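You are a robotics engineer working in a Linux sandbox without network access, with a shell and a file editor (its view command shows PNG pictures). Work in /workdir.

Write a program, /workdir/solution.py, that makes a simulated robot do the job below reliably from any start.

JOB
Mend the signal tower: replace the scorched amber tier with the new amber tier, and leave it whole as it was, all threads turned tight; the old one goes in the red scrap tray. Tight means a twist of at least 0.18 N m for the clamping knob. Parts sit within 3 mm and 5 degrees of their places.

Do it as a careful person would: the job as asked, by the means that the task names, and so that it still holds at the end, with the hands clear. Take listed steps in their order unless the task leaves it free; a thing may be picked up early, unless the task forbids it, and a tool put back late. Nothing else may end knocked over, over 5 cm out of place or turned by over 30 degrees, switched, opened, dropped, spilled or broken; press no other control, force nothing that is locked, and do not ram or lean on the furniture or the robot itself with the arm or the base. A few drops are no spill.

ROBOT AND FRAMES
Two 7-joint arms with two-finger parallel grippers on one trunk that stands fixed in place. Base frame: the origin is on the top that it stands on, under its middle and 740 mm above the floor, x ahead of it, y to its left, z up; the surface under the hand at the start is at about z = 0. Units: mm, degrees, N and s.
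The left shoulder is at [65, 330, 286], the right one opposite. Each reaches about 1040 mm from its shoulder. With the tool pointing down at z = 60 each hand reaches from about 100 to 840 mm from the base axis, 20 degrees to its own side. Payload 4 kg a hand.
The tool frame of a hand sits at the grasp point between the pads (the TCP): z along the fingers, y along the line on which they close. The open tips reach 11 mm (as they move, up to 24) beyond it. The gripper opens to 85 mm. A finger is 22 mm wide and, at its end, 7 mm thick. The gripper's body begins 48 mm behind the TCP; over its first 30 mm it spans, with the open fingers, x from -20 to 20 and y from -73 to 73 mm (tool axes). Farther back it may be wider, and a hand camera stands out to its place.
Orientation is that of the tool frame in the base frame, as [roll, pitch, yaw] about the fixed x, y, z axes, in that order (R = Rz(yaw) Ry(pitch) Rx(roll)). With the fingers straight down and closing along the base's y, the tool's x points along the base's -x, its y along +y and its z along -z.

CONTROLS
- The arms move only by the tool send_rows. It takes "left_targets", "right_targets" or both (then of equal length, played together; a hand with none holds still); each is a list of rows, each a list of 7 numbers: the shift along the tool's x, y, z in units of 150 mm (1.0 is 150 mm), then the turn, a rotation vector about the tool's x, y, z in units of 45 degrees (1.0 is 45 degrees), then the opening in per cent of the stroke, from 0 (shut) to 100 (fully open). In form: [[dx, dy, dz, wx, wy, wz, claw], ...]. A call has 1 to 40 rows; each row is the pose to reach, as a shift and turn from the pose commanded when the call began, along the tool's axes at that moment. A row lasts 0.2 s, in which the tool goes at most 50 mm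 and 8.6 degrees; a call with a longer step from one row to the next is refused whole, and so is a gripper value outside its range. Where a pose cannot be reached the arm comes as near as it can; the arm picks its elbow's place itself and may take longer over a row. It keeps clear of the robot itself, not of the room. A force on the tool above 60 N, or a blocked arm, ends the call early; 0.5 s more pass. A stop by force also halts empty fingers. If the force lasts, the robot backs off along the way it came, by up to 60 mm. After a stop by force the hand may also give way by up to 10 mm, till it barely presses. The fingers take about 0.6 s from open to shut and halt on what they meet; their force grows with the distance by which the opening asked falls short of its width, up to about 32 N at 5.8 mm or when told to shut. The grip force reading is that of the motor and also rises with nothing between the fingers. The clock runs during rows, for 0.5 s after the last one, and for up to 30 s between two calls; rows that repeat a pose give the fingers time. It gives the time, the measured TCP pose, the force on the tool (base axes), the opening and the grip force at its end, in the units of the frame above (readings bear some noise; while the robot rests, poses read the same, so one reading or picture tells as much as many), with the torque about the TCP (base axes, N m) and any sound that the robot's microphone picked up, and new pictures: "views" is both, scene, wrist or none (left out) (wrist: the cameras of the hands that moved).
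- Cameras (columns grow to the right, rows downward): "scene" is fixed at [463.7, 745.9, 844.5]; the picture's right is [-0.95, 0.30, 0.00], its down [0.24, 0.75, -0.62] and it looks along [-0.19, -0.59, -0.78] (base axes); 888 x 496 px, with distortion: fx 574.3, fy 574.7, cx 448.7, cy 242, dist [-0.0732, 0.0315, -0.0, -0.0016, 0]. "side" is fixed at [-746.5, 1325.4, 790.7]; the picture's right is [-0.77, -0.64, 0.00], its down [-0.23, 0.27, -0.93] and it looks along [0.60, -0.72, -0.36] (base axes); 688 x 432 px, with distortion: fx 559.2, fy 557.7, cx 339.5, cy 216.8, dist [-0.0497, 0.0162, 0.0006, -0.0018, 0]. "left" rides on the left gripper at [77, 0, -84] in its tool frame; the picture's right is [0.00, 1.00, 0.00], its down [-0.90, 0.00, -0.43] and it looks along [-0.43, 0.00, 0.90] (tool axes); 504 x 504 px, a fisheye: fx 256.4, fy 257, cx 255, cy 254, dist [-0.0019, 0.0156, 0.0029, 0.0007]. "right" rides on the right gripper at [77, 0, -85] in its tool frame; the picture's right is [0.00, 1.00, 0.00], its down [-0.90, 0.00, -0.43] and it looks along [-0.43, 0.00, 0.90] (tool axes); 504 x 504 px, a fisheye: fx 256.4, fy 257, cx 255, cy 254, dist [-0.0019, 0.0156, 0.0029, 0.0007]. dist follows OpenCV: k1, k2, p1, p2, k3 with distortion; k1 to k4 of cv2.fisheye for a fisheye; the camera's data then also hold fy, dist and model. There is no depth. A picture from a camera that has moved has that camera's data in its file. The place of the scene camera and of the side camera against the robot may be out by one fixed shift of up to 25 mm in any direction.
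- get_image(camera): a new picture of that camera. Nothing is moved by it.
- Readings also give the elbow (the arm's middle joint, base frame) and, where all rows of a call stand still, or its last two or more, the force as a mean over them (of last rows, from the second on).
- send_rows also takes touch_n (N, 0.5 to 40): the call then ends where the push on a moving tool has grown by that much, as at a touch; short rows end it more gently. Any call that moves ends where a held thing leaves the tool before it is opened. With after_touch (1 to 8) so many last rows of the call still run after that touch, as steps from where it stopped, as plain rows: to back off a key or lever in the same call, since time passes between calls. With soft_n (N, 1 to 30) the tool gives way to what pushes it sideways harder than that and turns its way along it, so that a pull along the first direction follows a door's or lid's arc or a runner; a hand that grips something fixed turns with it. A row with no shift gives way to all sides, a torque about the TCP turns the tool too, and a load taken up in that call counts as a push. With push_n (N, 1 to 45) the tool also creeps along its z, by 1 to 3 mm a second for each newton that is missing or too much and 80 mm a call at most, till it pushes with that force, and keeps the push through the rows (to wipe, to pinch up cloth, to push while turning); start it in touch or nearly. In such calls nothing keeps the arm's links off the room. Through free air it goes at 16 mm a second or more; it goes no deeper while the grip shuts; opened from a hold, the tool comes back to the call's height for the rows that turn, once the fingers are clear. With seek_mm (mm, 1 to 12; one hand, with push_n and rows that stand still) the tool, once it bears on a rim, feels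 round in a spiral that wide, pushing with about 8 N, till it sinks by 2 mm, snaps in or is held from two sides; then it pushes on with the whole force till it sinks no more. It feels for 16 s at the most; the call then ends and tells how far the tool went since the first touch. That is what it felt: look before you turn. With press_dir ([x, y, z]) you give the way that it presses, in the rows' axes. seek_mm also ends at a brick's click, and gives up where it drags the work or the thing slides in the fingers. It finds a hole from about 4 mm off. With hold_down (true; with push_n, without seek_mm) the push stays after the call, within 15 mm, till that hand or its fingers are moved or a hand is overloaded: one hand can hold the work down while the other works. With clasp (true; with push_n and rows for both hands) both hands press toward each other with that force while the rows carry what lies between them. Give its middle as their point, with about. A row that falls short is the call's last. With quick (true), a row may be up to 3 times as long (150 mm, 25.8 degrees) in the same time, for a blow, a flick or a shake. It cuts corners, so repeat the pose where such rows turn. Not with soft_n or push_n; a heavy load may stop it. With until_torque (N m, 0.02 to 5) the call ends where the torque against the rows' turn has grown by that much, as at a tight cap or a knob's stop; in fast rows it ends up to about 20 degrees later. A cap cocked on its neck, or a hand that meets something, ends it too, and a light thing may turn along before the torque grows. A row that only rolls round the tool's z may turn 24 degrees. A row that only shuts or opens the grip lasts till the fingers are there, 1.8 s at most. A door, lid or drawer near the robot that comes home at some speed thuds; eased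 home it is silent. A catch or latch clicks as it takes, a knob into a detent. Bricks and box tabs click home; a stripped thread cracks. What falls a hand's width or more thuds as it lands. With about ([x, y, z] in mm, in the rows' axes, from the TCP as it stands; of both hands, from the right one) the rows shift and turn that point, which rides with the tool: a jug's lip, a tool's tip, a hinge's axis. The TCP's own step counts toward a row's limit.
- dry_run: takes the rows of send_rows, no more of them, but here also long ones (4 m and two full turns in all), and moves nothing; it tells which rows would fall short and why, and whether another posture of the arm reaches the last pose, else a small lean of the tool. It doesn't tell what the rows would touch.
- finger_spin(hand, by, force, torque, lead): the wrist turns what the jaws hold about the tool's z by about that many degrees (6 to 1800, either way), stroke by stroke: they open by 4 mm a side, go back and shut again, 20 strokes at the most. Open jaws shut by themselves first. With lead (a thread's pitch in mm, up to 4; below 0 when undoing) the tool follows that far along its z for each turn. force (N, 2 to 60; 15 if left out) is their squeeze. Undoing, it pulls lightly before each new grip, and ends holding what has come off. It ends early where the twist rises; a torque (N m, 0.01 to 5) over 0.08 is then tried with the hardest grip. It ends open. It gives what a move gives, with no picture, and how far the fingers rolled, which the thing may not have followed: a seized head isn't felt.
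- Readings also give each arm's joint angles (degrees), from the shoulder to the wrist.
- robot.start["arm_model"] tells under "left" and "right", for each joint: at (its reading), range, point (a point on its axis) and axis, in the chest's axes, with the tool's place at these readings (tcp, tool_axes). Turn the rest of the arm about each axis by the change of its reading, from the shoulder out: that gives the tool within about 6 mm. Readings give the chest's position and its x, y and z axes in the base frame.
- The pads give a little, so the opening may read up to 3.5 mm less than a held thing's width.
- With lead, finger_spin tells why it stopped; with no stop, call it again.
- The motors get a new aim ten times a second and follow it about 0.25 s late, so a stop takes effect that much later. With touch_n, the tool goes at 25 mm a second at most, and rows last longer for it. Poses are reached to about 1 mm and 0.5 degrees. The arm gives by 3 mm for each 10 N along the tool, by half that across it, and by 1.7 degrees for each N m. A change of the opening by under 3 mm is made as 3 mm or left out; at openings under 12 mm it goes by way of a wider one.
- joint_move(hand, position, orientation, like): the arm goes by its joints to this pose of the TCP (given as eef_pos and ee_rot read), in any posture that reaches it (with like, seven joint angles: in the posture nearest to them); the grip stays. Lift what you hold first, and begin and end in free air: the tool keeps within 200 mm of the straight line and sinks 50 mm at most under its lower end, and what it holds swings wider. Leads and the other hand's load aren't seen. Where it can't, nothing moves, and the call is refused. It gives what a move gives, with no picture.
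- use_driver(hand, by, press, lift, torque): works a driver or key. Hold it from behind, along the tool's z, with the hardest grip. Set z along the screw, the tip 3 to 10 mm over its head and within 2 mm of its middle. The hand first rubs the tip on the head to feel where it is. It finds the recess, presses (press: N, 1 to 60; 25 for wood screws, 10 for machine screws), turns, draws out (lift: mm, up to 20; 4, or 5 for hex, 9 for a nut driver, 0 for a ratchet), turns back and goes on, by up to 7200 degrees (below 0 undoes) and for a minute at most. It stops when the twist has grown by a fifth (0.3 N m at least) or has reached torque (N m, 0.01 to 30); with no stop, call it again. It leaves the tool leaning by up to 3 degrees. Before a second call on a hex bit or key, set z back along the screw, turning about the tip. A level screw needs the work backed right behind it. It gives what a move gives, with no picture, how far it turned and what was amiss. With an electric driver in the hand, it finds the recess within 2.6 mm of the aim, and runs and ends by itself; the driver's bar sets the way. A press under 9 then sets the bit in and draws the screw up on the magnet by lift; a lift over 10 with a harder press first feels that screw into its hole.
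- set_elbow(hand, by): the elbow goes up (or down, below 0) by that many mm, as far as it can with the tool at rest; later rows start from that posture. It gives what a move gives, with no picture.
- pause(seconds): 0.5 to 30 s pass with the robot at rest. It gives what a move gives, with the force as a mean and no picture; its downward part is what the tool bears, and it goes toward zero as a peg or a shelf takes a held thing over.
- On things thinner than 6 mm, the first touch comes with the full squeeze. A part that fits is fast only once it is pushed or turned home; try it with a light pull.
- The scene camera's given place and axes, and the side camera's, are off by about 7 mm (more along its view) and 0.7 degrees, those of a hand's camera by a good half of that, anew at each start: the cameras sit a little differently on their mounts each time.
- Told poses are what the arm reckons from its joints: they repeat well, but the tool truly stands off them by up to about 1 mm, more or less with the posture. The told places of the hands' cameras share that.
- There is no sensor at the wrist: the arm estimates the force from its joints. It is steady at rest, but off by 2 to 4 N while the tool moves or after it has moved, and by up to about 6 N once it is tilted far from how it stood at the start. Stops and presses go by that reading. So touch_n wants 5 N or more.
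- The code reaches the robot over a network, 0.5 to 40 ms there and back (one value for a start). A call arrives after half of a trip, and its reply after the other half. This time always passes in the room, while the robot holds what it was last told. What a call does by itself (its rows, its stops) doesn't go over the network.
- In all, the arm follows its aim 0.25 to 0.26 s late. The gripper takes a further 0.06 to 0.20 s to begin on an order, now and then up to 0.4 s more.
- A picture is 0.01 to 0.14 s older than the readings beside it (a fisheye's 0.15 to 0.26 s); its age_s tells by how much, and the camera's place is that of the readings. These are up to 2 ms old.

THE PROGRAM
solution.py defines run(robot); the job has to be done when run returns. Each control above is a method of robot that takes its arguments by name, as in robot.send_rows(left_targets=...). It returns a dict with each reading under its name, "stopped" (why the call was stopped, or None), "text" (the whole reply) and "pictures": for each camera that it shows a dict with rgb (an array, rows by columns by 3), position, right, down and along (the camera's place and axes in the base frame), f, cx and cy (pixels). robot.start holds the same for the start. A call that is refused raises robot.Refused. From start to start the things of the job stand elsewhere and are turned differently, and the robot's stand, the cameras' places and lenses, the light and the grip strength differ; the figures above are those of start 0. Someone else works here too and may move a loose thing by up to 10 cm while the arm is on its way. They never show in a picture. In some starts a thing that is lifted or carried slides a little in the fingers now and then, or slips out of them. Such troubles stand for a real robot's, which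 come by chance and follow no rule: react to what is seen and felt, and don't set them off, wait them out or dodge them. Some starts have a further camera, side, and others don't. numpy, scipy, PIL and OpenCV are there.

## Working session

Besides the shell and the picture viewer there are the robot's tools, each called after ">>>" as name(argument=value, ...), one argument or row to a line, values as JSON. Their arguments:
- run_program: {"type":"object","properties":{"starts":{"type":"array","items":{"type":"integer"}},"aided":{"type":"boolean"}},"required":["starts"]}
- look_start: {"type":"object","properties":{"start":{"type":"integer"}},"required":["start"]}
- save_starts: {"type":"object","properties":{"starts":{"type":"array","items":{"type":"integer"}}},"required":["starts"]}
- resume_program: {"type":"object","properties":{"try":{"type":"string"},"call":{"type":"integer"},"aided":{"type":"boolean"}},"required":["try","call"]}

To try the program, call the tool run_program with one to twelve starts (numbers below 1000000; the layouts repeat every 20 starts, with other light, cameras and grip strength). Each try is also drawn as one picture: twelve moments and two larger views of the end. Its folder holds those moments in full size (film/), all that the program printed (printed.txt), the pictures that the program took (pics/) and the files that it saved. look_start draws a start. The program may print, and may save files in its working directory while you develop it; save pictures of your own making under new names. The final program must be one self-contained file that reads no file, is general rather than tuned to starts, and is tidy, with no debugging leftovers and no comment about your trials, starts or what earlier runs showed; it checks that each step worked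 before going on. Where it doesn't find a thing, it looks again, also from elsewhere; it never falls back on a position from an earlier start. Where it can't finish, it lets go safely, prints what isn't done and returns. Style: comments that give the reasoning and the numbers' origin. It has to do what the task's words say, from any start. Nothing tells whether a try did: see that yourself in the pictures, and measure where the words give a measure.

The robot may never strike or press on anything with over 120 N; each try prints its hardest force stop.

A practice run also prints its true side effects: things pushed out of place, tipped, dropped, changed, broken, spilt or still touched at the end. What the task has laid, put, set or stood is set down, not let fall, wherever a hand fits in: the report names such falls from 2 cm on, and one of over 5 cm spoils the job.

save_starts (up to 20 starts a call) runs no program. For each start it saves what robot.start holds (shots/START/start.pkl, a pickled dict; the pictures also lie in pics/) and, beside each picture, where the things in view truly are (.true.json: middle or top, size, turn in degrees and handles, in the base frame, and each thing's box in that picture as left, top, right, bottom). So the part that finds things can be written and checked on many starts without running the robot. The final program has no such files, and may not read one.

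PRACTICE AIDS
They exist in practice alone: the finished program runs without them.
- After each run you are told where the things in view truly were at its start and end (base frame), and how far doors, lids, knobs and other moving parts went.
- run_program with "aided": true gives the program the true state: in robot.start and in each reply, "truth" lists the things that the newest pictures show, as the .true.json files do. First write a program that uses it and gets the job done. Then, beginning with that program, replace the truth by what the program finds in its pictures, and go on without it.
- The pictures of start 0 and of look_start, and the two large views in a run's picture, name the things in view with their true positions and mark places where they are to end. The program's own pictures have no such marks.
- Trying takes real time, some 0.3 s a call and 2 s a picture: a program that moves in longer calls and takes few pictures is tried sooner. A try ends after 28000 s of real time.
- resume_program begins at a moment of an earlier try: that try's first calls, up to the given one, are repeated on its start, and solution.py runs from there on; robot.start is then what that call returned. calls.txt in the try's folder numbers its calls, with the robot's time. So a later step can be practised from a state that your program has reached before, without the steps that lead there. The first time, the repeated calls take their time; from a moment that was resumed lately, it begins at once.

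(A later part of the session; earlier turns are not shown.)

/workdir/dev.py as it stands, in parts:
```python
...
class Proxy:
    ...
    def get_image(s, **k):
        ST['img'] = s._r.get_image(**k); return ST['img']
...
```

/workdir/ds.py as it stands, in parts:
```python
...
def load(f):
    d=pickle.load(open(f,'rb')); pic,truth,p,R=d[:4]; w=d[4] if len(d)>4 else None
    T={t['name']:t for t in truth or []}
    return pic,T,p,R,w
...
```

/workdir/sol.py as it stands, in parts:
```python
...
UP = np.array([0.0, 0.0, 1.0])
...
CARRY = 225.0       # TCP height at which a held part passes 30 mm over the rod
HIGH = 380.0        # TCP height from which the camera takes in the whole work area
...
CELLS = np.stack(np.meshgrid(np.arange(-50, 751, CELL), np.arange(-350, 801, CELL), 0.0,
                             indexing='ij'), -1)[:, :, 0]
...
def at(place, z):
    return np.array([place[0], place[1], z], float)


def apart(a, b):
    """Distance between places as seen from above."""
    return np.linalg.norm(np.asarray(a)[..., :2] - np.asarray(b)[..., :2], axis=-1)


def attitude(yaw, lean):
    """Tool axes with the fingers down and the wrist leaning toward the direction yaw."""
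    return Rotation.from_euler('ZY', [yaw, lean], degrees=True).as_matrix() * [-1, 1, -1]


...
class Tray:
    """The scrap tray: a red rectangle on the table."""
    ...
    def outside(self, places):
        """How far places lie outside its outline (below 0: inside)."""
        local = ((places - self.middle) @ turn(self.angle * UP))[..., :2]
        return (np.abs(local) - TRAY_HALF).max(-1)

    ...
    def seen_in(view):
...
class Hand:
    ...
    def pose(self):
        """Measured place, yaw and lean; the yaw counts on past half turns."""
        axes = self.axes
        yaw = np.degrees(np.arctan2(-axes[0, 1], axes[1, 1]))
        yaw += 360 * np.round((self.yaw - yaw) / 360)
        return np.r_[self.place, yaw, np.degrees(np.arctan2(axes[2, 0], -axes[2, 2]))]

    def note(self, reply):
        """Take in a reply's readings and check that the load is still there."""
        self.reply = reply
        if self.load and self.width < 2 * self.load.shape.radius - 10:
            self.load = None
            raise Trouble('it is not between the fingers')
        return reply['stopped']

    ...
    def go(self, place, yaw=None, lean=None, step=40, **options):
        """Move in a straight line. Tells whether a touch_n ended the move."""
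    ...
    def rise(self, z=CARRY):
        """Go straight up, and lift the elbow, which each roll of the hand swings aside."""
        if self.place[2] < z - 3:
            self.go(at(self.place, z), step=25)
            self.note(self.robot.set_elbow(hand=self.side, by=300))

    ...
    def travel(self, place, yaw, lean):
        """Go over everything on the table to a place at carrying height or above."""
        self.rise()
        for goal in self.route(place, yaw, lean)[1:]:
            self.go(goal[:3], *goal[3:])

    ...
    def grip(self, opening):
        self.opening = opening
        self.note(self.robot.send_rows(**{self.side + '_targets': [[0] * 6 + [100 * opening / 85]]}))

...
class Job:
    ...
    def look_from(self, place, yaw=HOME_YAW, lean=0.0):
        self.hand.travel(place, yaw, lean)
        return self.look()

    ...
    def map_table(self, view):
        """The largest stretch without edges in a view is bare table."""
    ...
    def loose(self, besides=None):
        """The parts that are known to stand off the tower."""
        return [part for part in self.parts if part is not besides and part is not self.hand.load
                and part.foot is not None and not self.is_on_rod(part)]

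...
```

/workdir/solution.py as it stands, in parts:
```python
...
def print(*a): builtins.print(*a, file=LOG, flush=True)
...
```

>>> run_program(
  starts=[40002,40016,40019,40015,40014,73674],
  aided=true,
)

```text
start 40002: the program ran to its end; ended at 725 s after 284 calls; force stops 0; side effects: none; picture: runs/029_start40002/film.png
truly, at the start (base frame, mm): green tier middle [365.0, 180.0, 54.0], turned -90.0 degrees; amber tier middle [253.0, 61.0, 18.0], turned 160.0 degrees; red tier middle [365.0, 180.0, 126.0], turned -90.0 degrees; buzzer middle [365.0, 180.0, 152.0], turned -90.0 degrees; clamping knob middle [365.0, 180.0, 172.0], turned -90.0 degrees; scorched amber tier middle [365.0, 180.0, 90.0], turned -90.0 degrees; red scrap tray top [365.0, 370.0, 4.0], turned -90.0 degrees; tower leaflet middle [617.0, 283.0, 133.0], turned -101.0 degrees; scrap tray middle [365.0, 370.0, 15.0], turned -90.0 degrees; red plug middle [308.0, -205.0, 6.0], turned 179.0 degrees
truly, at the end (base frame, mm): green tier middle [365.0, 180.0, 54.0], turned -90.0 degrees; amber tier middle [365.0, 181.0, 90.0], turned 160.0 degrees; red tier middle [365.0, 180.0, 126.0], turned -91.0 degrees; buzzer middle [366.0, 180.0, 152.0], turned -90.0 degrees; clamping knob middle [365.0, 180.0, 172.0], turned -30.0 degrees; scorched amber tier middle [366.0, 368.0, 22.0], turned -56.0 degrees; red scrap tray top [365.0, 370.0, 4.0], turned -90.0 degrees; tower leaflet middle [617.0, 283.0, 133.0], turned -101.0 degrees; scrap tray middle [365.0, 370.0, 15.0], turned -90.0 degrees
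The knob resists with 0.59 N m.
The tower is mended, and the scorched tier is in the tray.

start 40016: the program ran to its end; ended at 717 s after 281 calls; force stops 0; side effects: none; picture: runs/029_start40016/film.png
truly, at the start (base frame, mm): green tier middle [365.0, 230.0, 54.0], turned -90.0 degrees; amber tier middle [324.0, 121.0, 18.0], turned -46.0 degrees; red tier middle [365.0, 230.0, 126.0], turned -90.0 degrees; buzzer middle [365.0, 230.0, 152.0], turned -90.0 degrees; clamping knob middle [365.0, 230.0, 172.0], turned -90.0 degrees; scorched amber tier middle [365.0, 230.0, 90.0], turned -90.0 degrees; red scrap tray top [365.0, 420.0, 4.0], turned -90.0 degrees; red tape gun middle [304.0, 754.0, 29.0], turned 10.0 degrees; tower leaflet middle [606.0, 233.0, 133.0], turned -83.0 degrees; red plug middle [308.0, -155.0, 6.0], turned 180.0 degrees; blue plug middle [232.0, -115.0, 6.0], turned 180.0 degrees; scrap tray middle [365.0, 420.0, 15.0], turned -90.0 degrees; black plug middle [346.0, -225.0, 6.0], turned 180.0 degrees
truly, at the end (base frame, mm): green tier middle [364.0, 230.0, 54.0], turned -90.0 degrees; amber tier middle [365.0, 229.0, 90.0], turned -41.0 degrees; red tier middle [365.0, 229.0, 126.0], turned -90.0 degrees; buzzer middle [364.0, 230.0, 152.0], turned -90.0 degrees; clamping knob middle [365.0, 230.0, 172.0], turned -19.0 degrees; scorched amber tier middle [366.0, 420.0, 22.0], turned -60.0 degrees; red scrap tray top [365.0, 420.0, 4.0], turned -90.0 degrees; tower leaflet middle [606.0, 233.0, 133.0], turned -83.0 degrees; scrap tray middle [365.0, 420.0, 15.0], turned -90.0 degrees
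The knob resists with 0.63 N m.
The tower is mended, and the scorched tier is in the tray.

start 40019: the program ran to its end; ended at 746 s after 296 calls; force stops 0; side effects: none; picture: runs/029_start40019/film.png
truly, at the start (base frame, mm): green tier middle [365.0, 180.0, 54.0], turned -90.0 degrees; amber tier middle [429.0, 255.0, 18.0], turned 83.0 degrees; red tier middle [365.0, 180.0, 126.0], turned -90.0 degrees; buzzer middle [365.0, 180.0, 152.0], turned -90.0 degrees; clamping knob middle [365.0, 180.0, 172.0], turned -90.0 degrees; scorched amber tier middle [365.0, 180.0, 90.0], turned -90.0 degrees; red scrap tray top [365.0, 370.0, 4.0], turned -90.0 degrees; red tape gun middle [304.0, 704.0, 29.0], turned 10.0 degrees; blue plug middle [232.0, -165.0, 6.0], turned 179.0 degrees; red plug middle [308.0, -205.0, 6.0], turned 179.0 degrees; scrap tray middle [365.0, 370.0, 15.0], turned -90.0 degrees; tower leaflet middle [630.0, 295.0, 133.0], turned -101.0 degrees
truly, at the end (base frame, mm): green tier middle [365.0, 180.0, 54.0], turned -90.0 degrees; amber tier middle [365.0, 179.0, 90.0], turned -77.0 degrees; red tier middle [365.0, 179.0, 126.0], turned -96.0 degrees; buzzer middle [365.0, 179.0, 152.0], turned -91.0 degrees; clamping knob middle [365.0, 180.0, 172.0], turned 179.0 degrees; scorched amber tier middle [365.0, 369.0, 22.0], turned -60.0 degrees; red scrap tray top [365.0, 370.0, 4.0], turned -90.0 degrees; scrap tray middle [365.0, 370.0, 15.0], turned -90.0 degrees; tower leaflet middle [630.0, 295.0, 133.0], turned -101.0 degrees
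The knob resists with 0.47 N m.
The tower is mended, and the scorched tier is in the tray.

start 40015: the program ran to its end; ended at 717 s after 284 calls; force stops 0; side effects: none; picture: runs/029_start40015/film.png
truly, at the start (base frame, mm): green tier middle [365.0, 180.0, 54.0], turned -90.0 degrees; amber tier middle [331.0, 42.0, 18.0], turned 154.0 degrees; red tier middle [365.0, 180.0, 126.0], turned -90.0 degrees; buzzer middle [365.0, 180.0, 152.0], turned -90.0 degrees; clamping knob middle [365.0, 180.0, 172.0], turned -90.0 degrees; scorched amber tier middle [365.0, 180.0, 90.0], turned -90.0 degrees; red scrap tray top [365.0, 370.0, 4.0], turned -90.0 degrees; scrap tray middle [365.0, 370.0, 15.0], turned -90.0 degrees; tower leaflet middle [592.0, 287.0, 133.0], turned -81.0 degrees; red tape gun middle [304.0, 704.0, 29.0], turned 10.0 degrees
truly, at the end (base frame, mm): green tier middle [365.0, 180.0, 54.0], turned -90.0 degrees; amber tier middle [365.0, 181.0, 90.0], turned 134.0 degrees; red tier middle [366.0, 181.0, 126.0], turned -90.0 degrees; buzzer middle [365.0, 180.0, 152.0], turned -90.0 degrees; clamping knob middle [365.0, 180.0, 172.0], turned -22.0 degrees; scorched amber tier middle [365.0, 370.0, 22.0], turned -60.0 degrees; red scrap tray top [365.0, 370.0, 4.0], turned -90.0 degrees; tower leaflet middle [592.0, 287.0, 133.0], turned -81.0 degrees; scrap tray middle [365.0, 370.0, 15.0], turned -90.0 degrees
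The knob resists with 0.41 N m.
The tower is mended, and the scorched tier is in the tray.

start 40014: the program ran to its end; ended at 718 s after 288 calls; force stops 0; side effects: none; picture: runs/029_start40014/film.png
truly, at the start (base frame, mm): green tier middle [365.0, 230.0, 54.0], turned -90.0 degrees; amber tier middle [420.0, 10.0, 18.0], turned 7.0 degrees; red tier middle [365.0, 230.0, 126.0], turned -90.0 degrees; buzzer middle [365.0, 230.0, 152.0], turned -90.0 degrees; clamping knob middle [365.0, 230.0, 172.0], turned -90.0 degrees; scorched amber tier middle [365.0, 230.0, 90.0], turned -90.0 degrees; red scrap tray top [365.0, 420.0, 4.0], turned -90.0 degrees; scrap tray middle [365.0, 420.0, 15.0], turned -90.0 degrees; tower leaflet middle [615.0, 300.0, 133.0], turned -81.0 degrees
truly, at the end (base frame, mm): green tier middle [365.0, 230.0, 54.0], turned -90.0 degrees; amber tier middle [365.0, 230.0, 90.0], turned 6.0 degrees; red tier middle [365.0, 230.0, 126.0], turned -90.0 degrees; buzzer middle [365.0, 230.0, 152.0], turned -90.0 degrees; clamping knob middle [365.0, 230.0, 172.0], turned -22.0 degrees; scorched amber tier middle [365.0, 421.0, 22.0], turned -60.0 degrees; red scrap tray top [365.0, 420.0, 4.0], turned -90.0 degrees; tower leaflet middle [615.0, 300.0, 133.0], turned -81.0 degrees; scrap tray middle [365.0, 420.0, 15.0], turned -90.0 degrees
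The knob resists with 0.47 N m.
The tower is mended, and the scorched tier is in the tray.

start 73674: the program ran to its end; ended at 712 s after 276 calls; force stops 0; side effects: none; picture: runs/029_start73674/film.png
truly, at the start (base frame, mm): green tier middle [365.0, 230.0, 54.0], turned -90.0 degrees; amber tier middle [420.0, 10.0, 18.0], turned 7.0 degrees; red tier middle [365.0, 230.0, 126.0], turned -90.0 degrees; buzzer middle [365.0, 230.0, 152.0], turned -90.0 degrees; clamping knob middle [365.0, 230.0, 172.0], turned -90.0 degrees; scorched amber tier middle [365.0, 230.0, 90.0], turned -90.0 degrees; red scrap tray top [365.0, 420.0, 4.0], turned -90.0 degrees; tower leaflet middle [615.0, 300.0, 133.0], turned -81.0 degrees; scrap tray middle [365.0, 420.0, 15.0], turned -90.0 degrees; red plug middle [308.0, -155.0, 6.0], turned 179.0 degrees; blue plug middle [232.0, -115.0, 6.0], turned 179.0 degrees
truly, at the end (base frame, mm): green tier middle [366.0, 230.0, 54.0], turned -90.0 degrees; amber tier middle [364.0, 230.0, 90.0], turned 7.0 degrees; red tier middle [365.0, 231.0, 126.0], turned -80.0 degrees; buzzer middle [365.0, 231.0, 152.0], turned -97.0 degrees; clamping knob middle [365.0, 230.0, 172.0], turned -21.0 degrees; scorched amber tier middle [365.0, 419.0, 22.0], turned -60.0 degrees; red scrap tray top [365.0, 420.0, 4.0], turned -90.0 degrees; tower leaflet middle [615.0, 300.0, 133.0], turned -81.0 degrees; scrap tray middle [365.0, 420.0, 15.0], turned -90.0 degrees
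The knob resists with 0.62 N m.
The tower is mended, and the scorched tier is in the tray.
```

```bash
cd /workdir && cp sol.py solution.py; python3 - <<'EOF'
import json, glob, re
for run, lo, hi in (('027_start40002',145,182),('028_start40019',145,190)):
    L=[l.split() for l in open(f'runs/{run}/calls.txt') if l[0].isdigit()]
    pics=sorted(glob.glob(f'runs/{run}/pics/*_left.json'))[1:]
    k=0; out=[]; t0=0
    for l in L:
        n,t,name=int(l[0]),float(l[1]),l[3]
        s=f'{n}:{name[:4]}{t-t0:.1f}'; t0=t
        if name=='get_image':
            j=json.load(open(pics[k])); s=f"{n}:[{pics[k].split('/')[-1][:3]} {[round(x) for x in j['position']]}]"; k+=1
        if lo<=n<=hi and name!='pause': out.append(s)
    print(run,' '.join(out)); print()
run='028_start40016'
L=[l.split() for l in open(f'runs/{run}/calls.txt') if l[0].isdigit()]
pics=sorted(glob.glob(f'runs/{run}/pics/*_left.json'))[1:]
k=0; out=[]; t0=0
for l in L:
    n,t,name=int(l[0]),float(l[1]),l[3]
    s=f'{n}:{name[:4]}{t-t0:.1f}'; t0=t
    if name=='get_image':
        j=json.load(open(pics[k])); s=f"{n}:[{pics[k].split('/')[-1][:3]} {[round(x) for x in j['position']]}]"; k+=1
    if (85<=n<=115 or 175<=n<=215) and name!='pause': out.append(s)
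print(run,' '.join(out))
EOF
```

```text
027_start40002 145:dry_0.8 146:send2.4 148:[165 [253, 64, 339]] 149:dry_0.7 150:send1.2 151:send1.7 153:[170 [252, 62, 199]] 154:send3.2 156:[173 [252, 62, 139]] 157:send1.7 158:send1.8 159:send2.0 160:send1.0 161:send0.7 162:set_0.8 163:dry_0.2 164:send1.2 166:[183 [252, 62, 339]] 167:send3.0 169:[187 [364, 256, 350]] 170:send7.4 172:[190 [404, 116, 349]] 173:dry_2.0 174:send1.2 175:send3.0 176:send1.7 177:send1.7 179:[197 [191, -71, 199]] 180:send3.0 182:[201 [192, -70, 139]]

028_start40019 145:send2.0 147:[164 [364, 371, 339]] 148:dry_0.9 149:dry_0.0 150:dry_0.0 151:send1.8 152:send4.9 153:send0.7 154:send1.7 156:[174 [428, 256, 338]] 157:dry_0.8 158:send0.9 159:send1.7 161:[179 [428, 257, 200]] 162:send3.2 164:[182 [429, 255, 139]] 165:send1.7 166:send1.7 167:send2.5 168:send1.1 169:dry_0.2 170:send1.3 172:[191 [430, 256, 338]] 173:dry_0.8 174:send1.7 175:send3.3 176:send2.2 177:send2.4 179:[198 [505, 322, 200]] 180:send0.8 182:[201 [504, 320, 198]] 183:send3.0 185:[204 [504, 319, 140]] 186:send1.7 187:send2.4 188:send2.1 189:set_4.6 190:send2.2

028_start40016 85:send1.3 87:[101 [366, 101, 309]] 88:send2.8 90:[104 [362, 308, 310]] 91:send1.5 92:send0.9 93:send2.3 95:[110 [364, 307, 219]] 96:send0.8 97:send1.6 98:send1.7 99:send1.4 100:set_0.8 101:dry_0.1 102:send2.5 104:[119 [256, 118, 309]] 105:send2.2 106:send1.1 107:send1.9 108:set_0.8 109:dry_0.2 110:send1.2 112:[128 [255, 117, 309]] 113:send2.3 115:[131 [364, 231, 339]] 176:[195 [364, 231, 339]] 177:dry_0.5 178:send1.9 180:[199 [254, 123, 311]] 181:dry_0.8 182:send1.3 183:send1.7 185:[204 [253, 123, 171]] 186:send3.2 188:[208 [253, 123, 111]] 189:send1.7 190:send1.7 191:send2.2 192:set_0.9 193:send1.8 195:[215 [363, 307, 311]] 196:send0.8 198:[218 [364, 307, 287]] 199:send3.9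 200:send0.9 201:send1.3 202:set_0.8 203:send1.3 205:[225 [365, 307, 310]] 206:dry_0.5 207:send1.9 209:[230 [365, 102, 309]] 210:dry_0.7 211:send1.3 212:send1.7 214:[235 [365, 102, 167]] 215:send3.0
```

```bash
cd /workdir && python3 - <<'EOF'
import cv2, numpy as np
sets=[('027_start40002',['173','183','187','190']),('028_start40019',['182','191','198','204']),('028_start40016',['104','110','119','128'])]
rows=[]
for run,ns in sets:
    rows.append(np.hstack([cv2.putText(cv2.resize(cv2.imread(f'runs/{run}/pics/{n}_left.png'),(360,360)),run[-5:]+' '+n,(5,20),0,0.6,(0,255,255),2) for n in ns]))
cv2.imwrite('v/slips.png',np.vstack(rows))
EOF
```

```text
(no output)
```

View /workdir/v/slips.png

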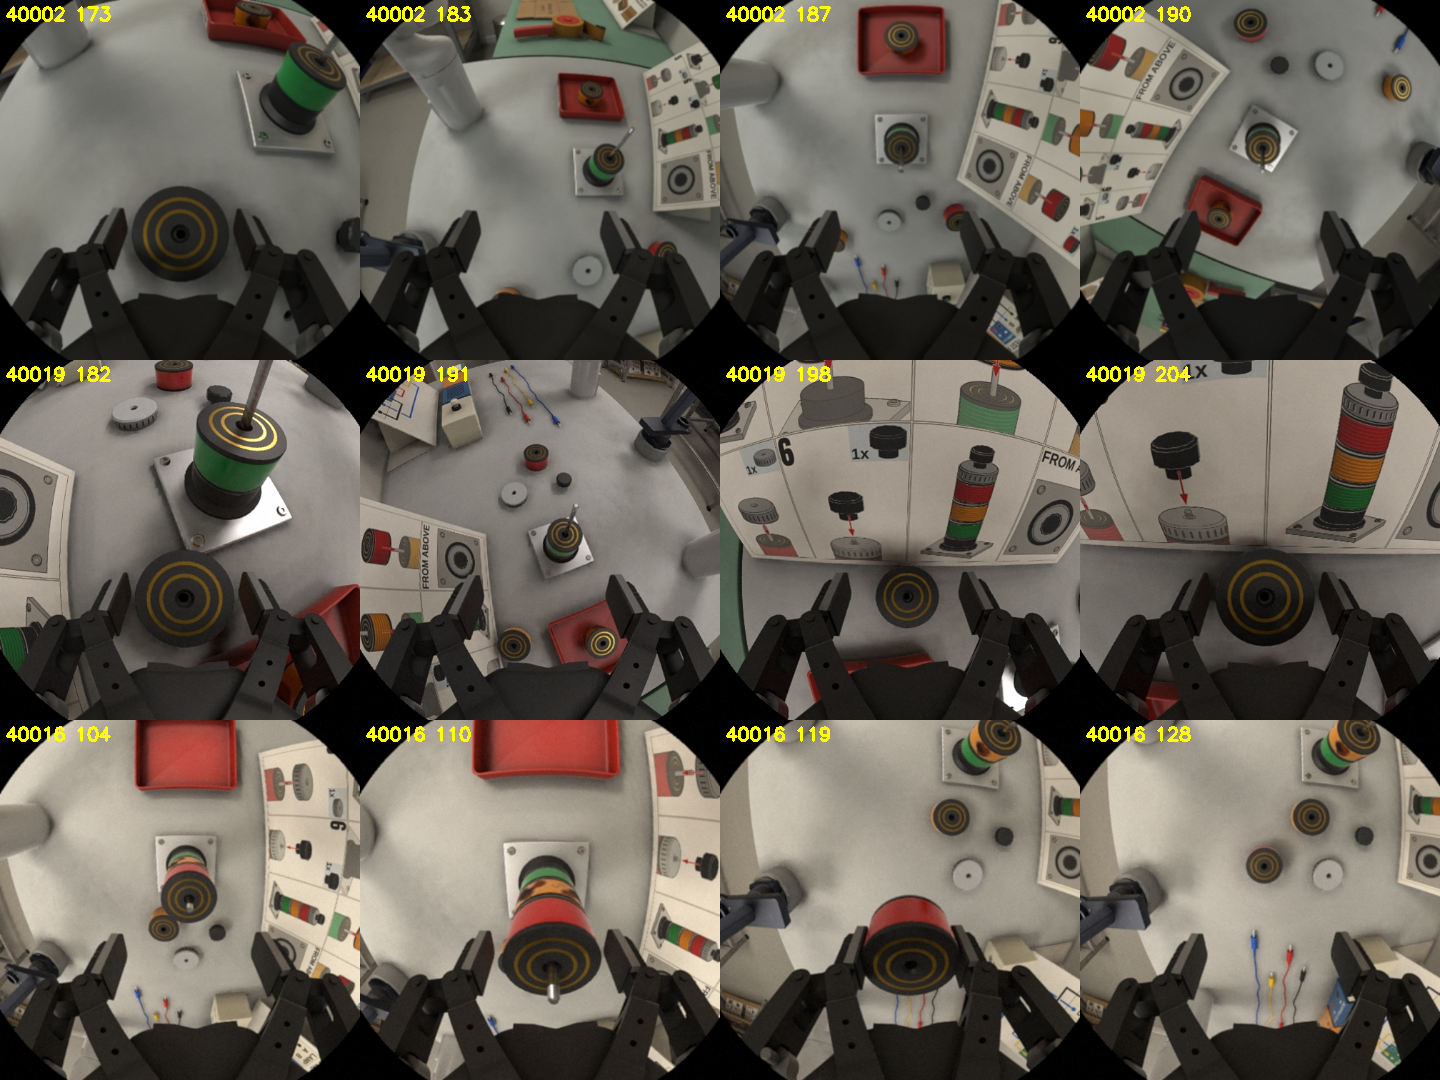

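```bash
cd /workdir; cat > solution.py <<'EOF'
def run(robot):
    r = robot.get_image(camera='left')
    print(r['left_eef_pos'], r['left_gripper_width'], robot.start['text'][-400:].replace('\n', ' '))
    for c in ('left', 'scene'):
        r = robot.get_image(camera=c)
        for t in r.get('truth') or []:
            if t['name'] == 'amber tier': print(t)
EOF
```

```text
(no output)
```

>>> resume_program(
  try="027_start40002",
  call=159,
  aided=true,
)

```text
start 40002: the program crashed; ended at 402 s after 1 calls; force stops 0; side effects: none; picture: runs/030_start40002/film.png
truly, at the start (base frame, mm): green tier middle [365.0, 180.0, 54.0], turned -90.0 degrees; amber tier middle [253.0, 61.0, 18.0], turned 160.0 degrees; red tier middle [365.0, 180.0, 126.0], turned -90.0 degrees; buzzer middle [365.0, 180.0, 152.0], turned -90.0 degrees; clamping knob middle [365.0, 180.0, 172.0], turned -90.0 degrees; scorched amber tier middle [365.0, 180.0, 90.0], turned -90.0 degrees; red scrap tray top [365.0, 370.0, 4.0], turned -90.0 degrees; tower leaflet middle [617.0, 283.0, 133.0], turned -101.0 degrees; scrap tray middle [365.0, 370.0, 15.0], turned -90.0 degrees; red plug middle [308.0, -205.0, 6.0], turned 179.0 degrees
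truly, at the end (base frame, mm): green tier middle [365.0, 180.0, 54.0], turned -90.0 degrees; amber tier middle [192.0, -71.0, 18.0], turned 168.0 degrees; red tier middle [491.0, 4.0, 18.0], turned -80.0 degrees; buzzer middle [335.0, -9.0, 8.0], turned -89.0 degrees; clamping knob middle [410.0, 45.0, 13.0], turned 0.0 degrees; scorched amber tier middle [366.0, 369.0, 22.0], turned -60.0 degrees; red scrap tray top [365.0, 370.0, 4.0], turned -90.0 degrees; blue plug middle [232.0, -165.0, 6.0], turned 179.0 degrees; red plug middle [308.0, -205.0, 6.0], turned 179.0 degrees; scrap tray middle [365.0, 370.0, 15.0], turned -90.0 degrees; black plug middle [346.0, -275.0, 6.0], turned 179.0 degrees; yellow plug middle [270.0, -290.0, 6.0], turned 179.0 degrees; tower leaflet middle [617.0, 283.0, 133.0], turned -101.0 degrees
Traceback (most recent call last):
  File "solution.py", line 3, in run
    print(r['left_eef_pos'], r['left_gripper_width'], robot.start['text'][-400:].replace('\n', ' '))
          ~^^^^^^^^^^^^^^^^
KeyError: 'left_eef_pos'
```

>>> resume_program(
  try="028_start40019",
  call=167,
  aided=true,
)

```text
start 40019: the program crashed; ended at 408 s after 1 calls; force stops 0; side effects: none; picture: runs/031_start40019/film.png
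truly, at the start (base frame, mm): green tier middle [365.0, 180.0, 54.0], turned -90.0 degrees; amber tier middle [429.0, 255.0, 18.0], turned 83.0 degrees; red tier middle [365.0, 180.0, 126.0], turned -90.0 degrees; buzzer middle [365.0, 180.0, 152.0], turned -90.0 degrees; clamping knob middle [365.0, 180.0, 172.0], turned -90.0 degrees; scorched amber tier middle [365.0, 180.0, 90.0], turned -90.0 degrees; red scrap tray top [365.0, 370.0, 4.0], turned -90.0 degrees; red tape gun middle [304.0, 704.0, 29.0], turned 10.0 degrees; blue plug middle [232.0, -165.0, 6.0], turned 179.0 degrees; red plug middle [308.0, -205.0, 6.0], turned 179.0 degrees; scrap tray middle [365.0, 370.0, 15.0], turned -90.0 degrees; tower leaflet middle [630.0, 295.0, 133.0], turned -101.0 degrees
truly, at the end (base frame, mm): green tier middle [365.0, 180.0, 54.0], turned -90.0 degrees; amber tier middle [503.0, 319.0, 18.0], turned -165.0 degrees; red tier middle [340.0, -30.0, 18.0], turned -90.0 degrees; buzzer middle [415.0, 45.0, 8.0], turned -110.0 degrees; clamping knob middle [305.0, 51.0, 13.0], turned 31.0 degrees; scorched amber tier middle [365.0, 369.0, 22.0], turned -60.0 degrees; red scrap tray top [365.0, 370.0, 4.0], turned -90.0 degrees; tower leaflet middle [630.0, 295.0, 133.0], turned -101.0 degrees; scrap tray middle [365.0, 370.0, 15.0], turned -90.0 degrees
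Traceback (most recent call last):
  File "solution.py", line 3, in run
    print(r['left_eef_pos'], r['left_gripper_width'], robot.start['text'][-400:].replace('\n', ' '))
          ~^^^^^^^^^^^^^^^^
KeyError: 'left_eef_pos'
```

```bash
cd /workdir && cat > solution.py <<'EOF'
def run(robot):
    r = robot.start
    print(r['left_eef_pos'], r['left_gripper_width'], r['stopped'], r['text'][-200:].replace('\n', ' '))
    for c in ('left', 'scene'):
        r = robot.get_image(camera=c)
        for t in r.get('truth') or []:
            if t['name'] == 'amber tier': print(t)
EOF
```

```text
(no output)
```

>>> resume_program(
  try="027_start40002",
  call=159,
  aided=true,
)

```text
start 40002: the program ran to its end; ended at 403 s after 2 calls; force stops 0; side effects: st amber is still touched; picture: runs/032_start40002/film.png
truly, at the start (base frame, mm): green tier middle [365.0, 180.0, 54.0], turned -90.0 degrees; amber tier middle [253.0, 61.0, 18.0], turned 160.0 degrees; red tier middle [365.0, 180.0, 126.0], turned -90.0 degrees; buzzer middle [365.0, 180.0, 152.0], turned -90.0 degrees; clamping knob middle [365.0, 180.0, 172.0], turned -90.0 degrees; scorched amber tier middle [365.0, 180.0, 90.0], turned -90.0 degrees; red scrap tray top [365.0, 370.0, 4.0], turned -90.0 degrees; tower leaflet middle [617.0, 283.0, 133.0], turned -101.0 degrees; scrap tray middle [365.0, 370.0, 15.0], turned -90.0 degrees; red plug middle [308.0, -205.0, 6.0], turned 179.0 degrees
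truly, at the end (base frame, mm): green tier middle [365.0, 180.0, 54.0], turned -90.0 degrees; amber tier middle [252.0, 62.0, 218.0], turned 161.0 degrees; red tier middle [491.0, 4.0, 18.0], turned -80.0 degrees; buzzer middle [335.0, -9.0, 8.0], turned -89.0 degrees; clamping knob middle [410.0, 45.0, 13.0], turned 0.0 degrees; scorched amber tier middle [366.0, 369.0, 22.0], turned -60.0 degrees; red scrap tray top [365.0, 370.0, 4.0], turned -90.0 degrees; blue plug middle [232.0, -165.0, 6.0], turned 179.0 degrees; red plug middle [308.0, -205.0, 6.0], turned 179.0 degrees; scrap tray middle [365.0, 370.0, 15.0], turned -90.0 degrees; black plug middle [346.0, -275.0, 6.0], turned 179.0 degrees; yellow plug middle [270.0, -290.0, 6.0], turned 179.0 degrees; tower leaflet middle [617.0, 283.0, 133.0], turned -101.0 degrees
[252.5, 61.8, 225.5] 54.7 None .1] right_elbow: [78.0, -338.9, 706.0] left joints allow a turn about the tool's z of: [360.0, -50.0] chest position: [0.0, -0.1, 285.8] chest axes: [[1.0, 0.0, 0.0], [0.0, 1.0, 0.0], [0.0, 0.0, 1.0]]
{'name': 'amber tier', 'centre': [252.0, 62.0, 218.0], 'size': [56.0, 56.0, 36.0], 'yaw': 161.0, 'tilt': 0, 'foot_top_z': [200.0, 237.0]}
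{'name': 'amber tier', 'centre': [252.0, 62.0, 218.0], 'size': [56.0, 56.0, 36.0], 'yaw': 161.0, 'tilt': 0, 'foot_top_z': [200.0, 237.0]}
```

>>> resume_program(
  try="028_start40019",
  call=167,
  aided=true,
)

```text
start 40019: the program ran to its end; ended at 408 s after 2 calls; force stops 0; side effects: none; picture: runs/033_start40019/film.png
truly, at the start (base frame, mm): green tier middle [365.0, 180.0, 54.0], turned -90.0 degrees; amber tier middle [429.0, 255.0, 18.0], turned 83.0 degrees; red tier middle [365.0, 180.0, 126.0], turned -90.0 degrees; buzzer middle [365.0, 180.0, 152.0], turned -90.0 degrees; clamping knob middle [365.0, 180.0, 172.0], turned -90.0 degrees; scorched amber tier middle [365.0, 180.0, 90.0], turned -90.0 degrees; red scrap tray top [365.0, 370.0, 4.0], turned -90.0 degrees; red tape gun middle [304.0, 704.0, 29.0], turned 10.0 degrees; blue plug middle [232.0, -165.0, 6.0], turned 179.0 degrees; red plug middle [308.0, -205.0, 6.0], turned 179.0 degrees; scrap tray middle [365.0, 370.0, 15.0], turned -90.0 degrees; tower leaflet middle [630.0, 295.0, 133.0], turned -101.0 degrees
truly, at the end (base frame, mm): green tier middle [365.0, 180.0, 54.0], turned -90.0 degrees; amber tier middle [361.0, 255.0, 28.0], turned 79.0 degrees; red tier middle [340.0, -30.0, 18.0], turned -90.0 degrees; buzzer middle [415.0, 45.0, 8.0], turned -110.0 degrees; clamping knob middle [305.0, 51.0, 13.0], turned 31.0 degrees; scorched amber tier middle [364.0, 370.0, 22.0], turned -60.0 degrees; red scrap tray top [365.0, 372.0, 4.0], turned -90.0 degrees; tower leaflet middle [630.0, 295.0, 133.0], turned -101.0 degrees; scrap tray middle [365.0, 372.0, 15.0], turned -90.0 degrees
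[430.1, 256.0, 224.4] 0.0 stopped in row 8 (left hand): the held thing left the tool; the commanded pose is now the measured one n: [0.1, -0.1, 285.9] chest axes: [[1.0, 0.0, 0.0], [0.0, 1.0, 0.0], [0.0, 0.0, 1.0]] heard: thud stopped in row 8 (left hand): the held thing left the tool; the commanded pose is now the measured one
{'name': 'amber tier', 'centre': [362.0, 257.0, 28.0], 'size': [56.0, 56.0, 36.0], 'yaw': 79.0, 'tilt': 90, 'foot_top_z': [-11.0, 67.0]}
{'name': 'amber tier', 'centre': [361.0, 255.0, 28.0], 'size': [56.0, 56.0, 36.0], 'yaw': 79.0, 'tilt': 90, 'foot_top_z': [-11.0, 68.0]}
```

```bash
cd /workdir
grep get_image runs/016_start32003/calls.txt | sed -n 28p; grep "cal " runs/016_start32003/log.txt | sed -n 11,13p; grep found runs/016_start32003/log.txt | sed -n 1,9p
cat > har.py <<'EOF'

# ======================= harness for resumed tries (dev only) =======================
import pickle
np.set_printoptions(precision=1, suppress=True, linewidth=200)
TN = {'new amber tier': 'amber tier'}
def truth(robot, cam='scene'):
    return {t['name']: t for t in robot.get_image(camera=cam).get('truth') or []}
def setup(robot, mount, rod, feet):
    job = Job(robot); hand = job.hand
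    hand.yaw = -90; hand.yaw, hand.lean = hand.pose()[3:]; hand.lean = round(hand.lean)
    job.mount = np.array(mount); job.rod = at(rod, 0)
    for k, f in feet.items(): getattr(job, k).foot = np.array(f, float)
    for p in ((340, 300), (340, 120)):
        view = job.look_from(at(p, HIGH)); job.map_table(view); job.tray = job.tray or Tray.seen_in(view)
    view = job.look_from(at((340, 200), HIGH), -240); job.map_table(view)
    for p in job.loose(): job.bare |= apart(CELLS, p.foot) < 60
    job.bare |= job.tray.outside(CELLS) < 35
    return job
N = [0]
def shot(job, tag):
    job.hand.note(job.robot.pause(seconds=0.5))
    r = job.robot.get_image(camera='left'); N[0] += 1
    pickle.dump((r['pictures']['left'], r.get('truth'), job.hand.place, job.hand.axes, job.hand.width, job.mount, None), open(f'{N[0]:03d}_{tag}.pkl', 'wb'))
    return {t['name']: t for t in r.get('truth') or []}
EOF
cat > ex.py <<'EOF'

def run(robot):
    job = setup(robot, [0.19, -1.6, 1.67, -0.03, -0.2, -0.09], (364.6, 280.1),
                dict(knob=(490.3, 220.8, 0), buzzer=(490.6, 344.9, 0), red=(304.5, 150.4, 0), new=(410, 139, 0), old=(365, 470, 4)))
    hand = job.hand
    spots = dict(red=(300, 140), buzzer=(300, 140), knob=(300, 140))
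    def quarter(part, middle, yaw, spot, tag):
        hand.opening = 2 * part.shape.radius + 20
        place = middle - 10 * attitude(yaw, -25)[:, 2]; place[2] = max(place[2], part.hold + 2)
        hand.travel(at(place, CARRY), yaw, -25); hand.go(place + 60 * UP, step=25)
        t = hand.go(place, step=5, touch_n=10); shot(job, tag + '_pre')
        hand.grip(0); w = hand.width
        hand.go(at(hand.place, 150), step=25)
        hand.go(at(spot, 150), -90, 65); hand.go(at(spot, 60), step=25)
        t2 = hand.go(at(spot, 10), step=5, touch_n=8); z = hand.place[2]
        hand.grip(min(hand.width + 20, 85)); hand.go(at(hand.place, 150), step=25)
        hand.opening = 85
        hand.travel(at(spot, CARRY), -90, 0); T = shot(job, tag)[TN.get(part.name, part.name)]
        print(tag, t, w, t2, z, T['centre'], T['yaw'], T['tilt'])
        for yaw, zz in ((-90, 110), (-180, 130), (-270, 130)):
            hand.go(at(T['centre'], zz), yaw); shot(job, tag)
        return T
    for k, spot in (('red', (300, 140)), ('buzzer', (400, 20)), ('knob', (490, 200))):
        part = getattr(job, k)
        try:
            T = quarter(part, part.foot + part.shape.height / 2 * UP, -90 if k != 'buzzer' else -180, spot, k + '_side')
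            T = quarter(part, np.array(T['centre']), -90, spot, k + '_down')
        except Exception as e: print(k, repr(e)); hand.grip(85); hand.rise()
EOF
cat sol.py har.py ex.py > solution.py; python3 -c "import solution"
```

```text
148 376.8 s get_image
   cal scorch [364.4 280.   70.4] err [-0.6  0.  -1.6] mount [0.2, -1.75, 1.73, -0.11, -0.19, -0.08] rod [364.5 280.1]
   cal scorch [364.7 280.   71.6] err [-0.3  0.  -0.4] mount [0.14, -1.83, 1.68, -0.13, -0.17, -0.08] rod [364.5 280.1]
   cal new am [364.7 279.   70.5] err [-0.3 -0.  -1.5] mount [0.19, -1.52, 1.64, 0.01, -0.18, -0.08] rod [364.6 280. ]
[41s #8] found clamping knob [364.4 280.2 159.9] err [-0.6  0.2  0.4]
[280s #12] found clamping knob [489.8 220.8   0. ] err [-0.2 -0.2 -0.5]
[283s #13] found buzzer [364.6 280.  143.9] err [-0.4  0.  -0.1]
[311s #17] found buzzer [490.6 345.2   0. ] err [-0.4  0.2  0. ]
[314s #18] found red tier [364.2 279.7 107.1] err [-0.8 -0.3 -0.9]
[342s #22] found red tier [304.8 149.7   0. ] err [-0.2 -0.3  0. ]
[345s #23] found scorched amber tier [364.4 280.   70.4] err [-0.6  0.  -1.6]
[377s #28] found scorched amber tier [365.8 470.3   4. ] err [-0.2  0.3  0. ]
[382s #29] found new amber tier [409.9 139.    0. ] err [-0.1 -0.   0. ]
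```

```bash
cd /workdir && python3 - <<'EOF'
s=open('ex.py').read()
s=s.replace("def quarter(part, middle, yaw, spot, tag):","def quarter(part, middle, yaw, spot, put, tag):").replace("hand.go(at(spot, 150), -90, 65)","hand.go(at(hand.place, 225), lean=0); hand.go(at(spot, 225), put); hand.go(at(spot, 150), put, 65)")
s=s[:s.index("    for k, spot in (('red'")]+'''    for k, yaw, spot, put in (('red', -270, (260, 110), -90), ('buzzer', -90, (495, 345), -270), ('knob', -270, (495, 190), -90)):
        part = getattr(job, k)
        try:
            T = quarter(part, part.foot + part.shape.height / 2 * UP, yaw, spot, put, k + '_side')
            T = quarter(part, np.array(T['centre']), put, spot, put, k + '_down')
        except Exception as e: print(k, repr(e)); hand.yaw, hand.lean = hand.pose()[3:]; hand.grip(85); hand.rise()
'''
open('ex.py','w').write(s)
EOF
cat sol.py har.py ex.py > solution.py; python3 -c "import solution"
```

```text
(no output)
```

>>> resume_program(
  try="016_start32003",
  call=148,
  aided=true,
)

```text
start 32003: the program ran to its end; ended at 610 s after 152 calls; force stops 0; side effects: none; picture: runs/034_start32003/film.png
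truly, at the start (base frame, mm): green tier middle [365.0, 280.0, 54.0], turned -90.0 degrees; amber tier middle [410.0, 139.0, 18.0], turned -81.0 degrees; red tier middle [365.0, 280.0, 126.0], turned -90.0 degrees; buzzer middle [365.0, 280.0, 152.0], turned -90.0 degrees; clamping knob middle [365.0, 280.0, 172.0], turned -90.0 degrees; scorched amber tier middle [365.0, 280.0, 90.0], turned -90.0 degrees; red scrap tray top [365.0, 470.0, 4.0], turned -90.0 degrees; scrap tray middle [365.0, 470.0, 15.0], turned -90.0 degrees; red plug middle [308.0, -105.0, 6.0], turned 180.0 degrees; blue plug middle [232.0, -65.0, 6.0], turned 180.0 degrees; black plug middle [346.0, -175.0, 6.0], turned 180.0 degrees; yellow plug middle [270.0, -190.0, 6.0], turned 180.0 degrees; tower leaflet middle [667.0, 308.0, 133.0], turned -92.0 degrees
truly, at the end (base frame, mm): green tier middle [365.0, 280.0, 54.0], turned -90.0 degrees; amber tier middle [404.0, 139.0, 18.0], turned -84.0 degrees; red tier middle [247.0, 267.0, 18.0], turned -99.0 degrees; buzzer middle [495.0, 337.0, 8.0], turned -97.0 degrees; clamping knob middle [495.0, 202.0, 13.0], turned -20.0 degrees; scorched amber tier middle [366.0, 470.0, 22.0], turned -60.0 degrees; red scrap tray top [365.0, 470.0, 4.0], turned -90.0 degrees; tower leaflet middle [667.0, 308.0, 133.0], turned -92.0 degrees; scrap tray middle [365.0, 470.0, 15.0], turned -90.0 degrees; red plug middle [308.0, -105.0, 6.0], turned 180.0 degrees; blue plug middle [232.0, -65.0, 6.0], turned 180.0 degrees; black plug middle [346.0, -175.0, 6.0], turned 180.0 degrees
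red Trouble('stopped in row 5 (left hand): the held thing left the tool; the commanded pose is now the measured one')
buzzer_side False 55.9 True 33.4 [503.0, 330.0, 28.0] -180.0 90
buzzer_down False 55.6 True 18.8 [495.0, 337.0, 8.0] -97.0 180
knob_side False 31.6 True 20.5 [496.0, 205.0, 16.0] 0.0 90
knob_down False 31.6 True 20.3 [495.0, 202.0, 13.0] -20.0 180
```

```bash
cd /workdir && ls runs/034_start32003/*.pkl | xargs -n1 basename | tr '\n' ' '; sed -n 158,180p runs/034_start32003/calls.txt | tr '\n' ';'; python3 - <<'EOF'
import pickle, glob, cv2, numpy as np
ims=[]
for f in sorted(glob.glob('runs/034_start32003/*.pkl')):
    p=pickle.load(open(f,'rb'))[0]['rgb']
    ims.append(cv2.putText(cv2.resize(p[130:400,120:390],(270,270),interpolation=cv2.INTER_CUBIC),f.split('/')[-1][:-4],(3,14),0,0.45,(255,255,0),1))
ims=[ims[0]]+[np.zeros_like(ims[0])]*4+ims[1:]
while len(ims)%5: ims.append(np.zeros_like(ims[0]))
cv2.imwrite('v/close.png', np.vstack([np.hstack(ims[i:i+5]) for i in range(0,len(ims),5)])[...,::-1])
EOF
```

```text
001_red_side_pre.pkl 002_buzzer_side_pre.pkl 003_buzzer_side.pkl 004_buzzer_side.pkl 005_buzzer_side.pkl 006_buzzer_side.pkl 007_buzzer_down_pre.pkl 008_buzzer_down.pkl 009_buzzer_down.pkl 010_buzzer_down.pkl 011_buzzer_down.pkl 012_knob_side_pre.pkl 013_knob_side.pkl 014_knob_side.pkl 015_knob_side.pkl 016_knob_side.pkl 017_knob_down_pre.pkl 018_knob_down.pkl 019_knob_down.pkl 020_knob_down.pkl 021_knob_down.pkl 158 390.5 s send_rows;159 392.2 s send_rows;160 395.4 s send_rows;161 396.4 s pause;162 396.4 s get_image;163 398.1 s send_rows;164 399.6 s send_rows;165 401.0 s send_rows;166 405.9 s send_rows;167 407.1 s send_rows;168 408.5 s send_rows;169 409.9 s send_rows;170 410.8 s send_rows;171 411.6 s set_elbow;172 414.2 s send_rows;173 415.9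 s send_rows;174 419.1 s send_rows;175 420.1 s pause;176 420.1 s get_image;177 421.8 s send_rows;178 423.5 s send_rows;179 424.9 s send_rows;180 429.8 s send_rows;
```

View /workdir/v/close.png

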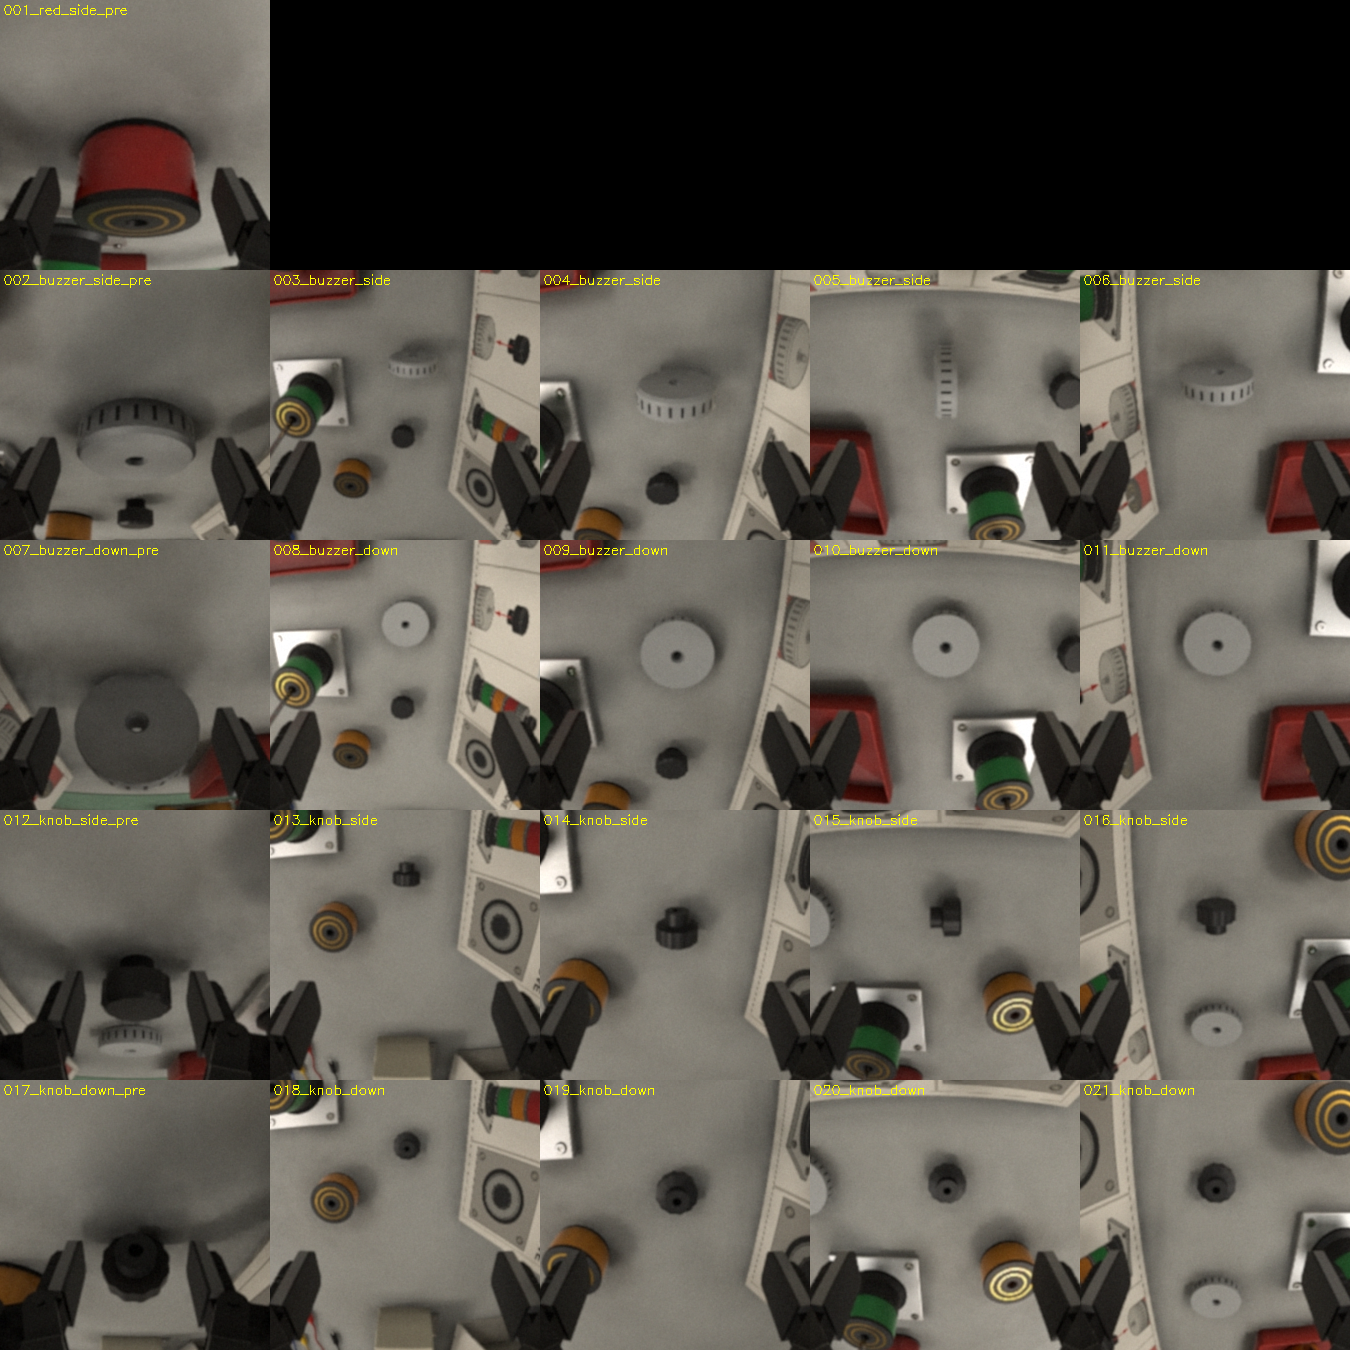

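```bash
cd /workdir && python3 - <<'EOF'
s=open('ex.py').read()
s=s.replace("hand.go(at(spot, 60), step=25)\n","hand.go(at(spot, 60), step=25); T = shot(job, tag + '_held')[TN.get(part.name, part.name)]; print(hand.place, hand.width, T['centre'], T['tilt'])\n")
s=s.replace("(('red', -270, (260, 110), -90), ('buzzer', -90, (495, 345), -270), ('knob', -270, (495, 190), -90))","(('red', -270, (260, 110), -90), ('new', -270, (430, 90), -90))")
open('ex.py','w').write(s)
EOF
cat sol.py har.py ex.py > solution.py; python3 -c "import solution"
```

```text
(no output)
```

>>> resume_program(
  try="016_start32003",
  call=148,
  aided=true,
)

```text
start 32003: the program ran to its end; ended at 479 s after 63 calls; force stops 0; side effects: none; picture: runs/035_start32003/film.png
truly, at the start (base frame, mm): green tier middle [365.0, 280.0, 54.0], turned -90.0 degrees; amber tier middle [410.0, 139.0, 18.0], turned -81.0 degrees; red tier middle [365.0, 280.0, 126.0], turned -90.0 degrees; buzzer middle [365.0, 280.0, 152.0], turned -90.0 degrees; clamping knob middle [365.0, 280.0, 172.0], turned -90.0 degrees; scorched amber tier middle [365.0, 280.0, 90.0], turned -90.0 degrees; red scrap tray top [365.0, 470.0, 4.0], turned -90.0 degrees; scrap tray middle [365.0, 470.0, 15.0], turned -90.0 degrees; red plug middle [308.0, -105.0, 6.0], turned 180.0 degrees; blue plug middle [232.0, -65.0, 6.0], turned 180.0 degrees; black plug middle [346.0, -175.0, 6.0], turned 180.0 degrees; yellow plug middle [270.0, -190.0, 6.0], turned 180.0 degrees; tower leaflet middle [667.0, 308.0, 133.0], turned -92.0 degrees
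truly, at the end (base frame, mm): green tier middle [365.0, 280.0, 54.0], turned -90.0 degrees; amber tier middle [422.0, 137.0, 18.0], turned -59.0 degrees; red tier middle [255.0, 122.0, 28.0], turned -180.0 degrees; buzzer middle [491.0, 345.0, 8.0], turned -90.0 degrees; clamping knob middle [490.0, 221.0, 13.0], turned -157.0 degrees; scorched amber tier middle [366.0, 470.0, 22.0], turned -60.0 degrees; red scrap tray top [365.0, 470.0, 4.0], turned -90.0 degrees; tower leaflet middle [667.0, 308.0, 133.0], turned -92.0 degrees; red plug middle [308.0, -105.0, 6.0], turned 180.0 degrees; blue plug middle [232.0, -65.0, 6.0], turned 180.0 degrees; black plug middle [346.0, -175.0, 6.0], turned 180.0 degrees; scrap tray middle [365.0, 470.0, 15.0], turned -90.0 degrees; yellow plug middle [270.0, -190.0, 6.0], turned 180.0 degrees
[259.9 110.1  59.4] 55.2 [260.0, 121.0, 54.0] 90
red_side False 55.2 True 32.8 [255.0, 122.0, 28.0] -180.0 90
red OutOfReach('the arm fell short')
new Trouble('stopped in row 5 (left hand): the held thing left the tool; the commanded pose is now the measured one')
```

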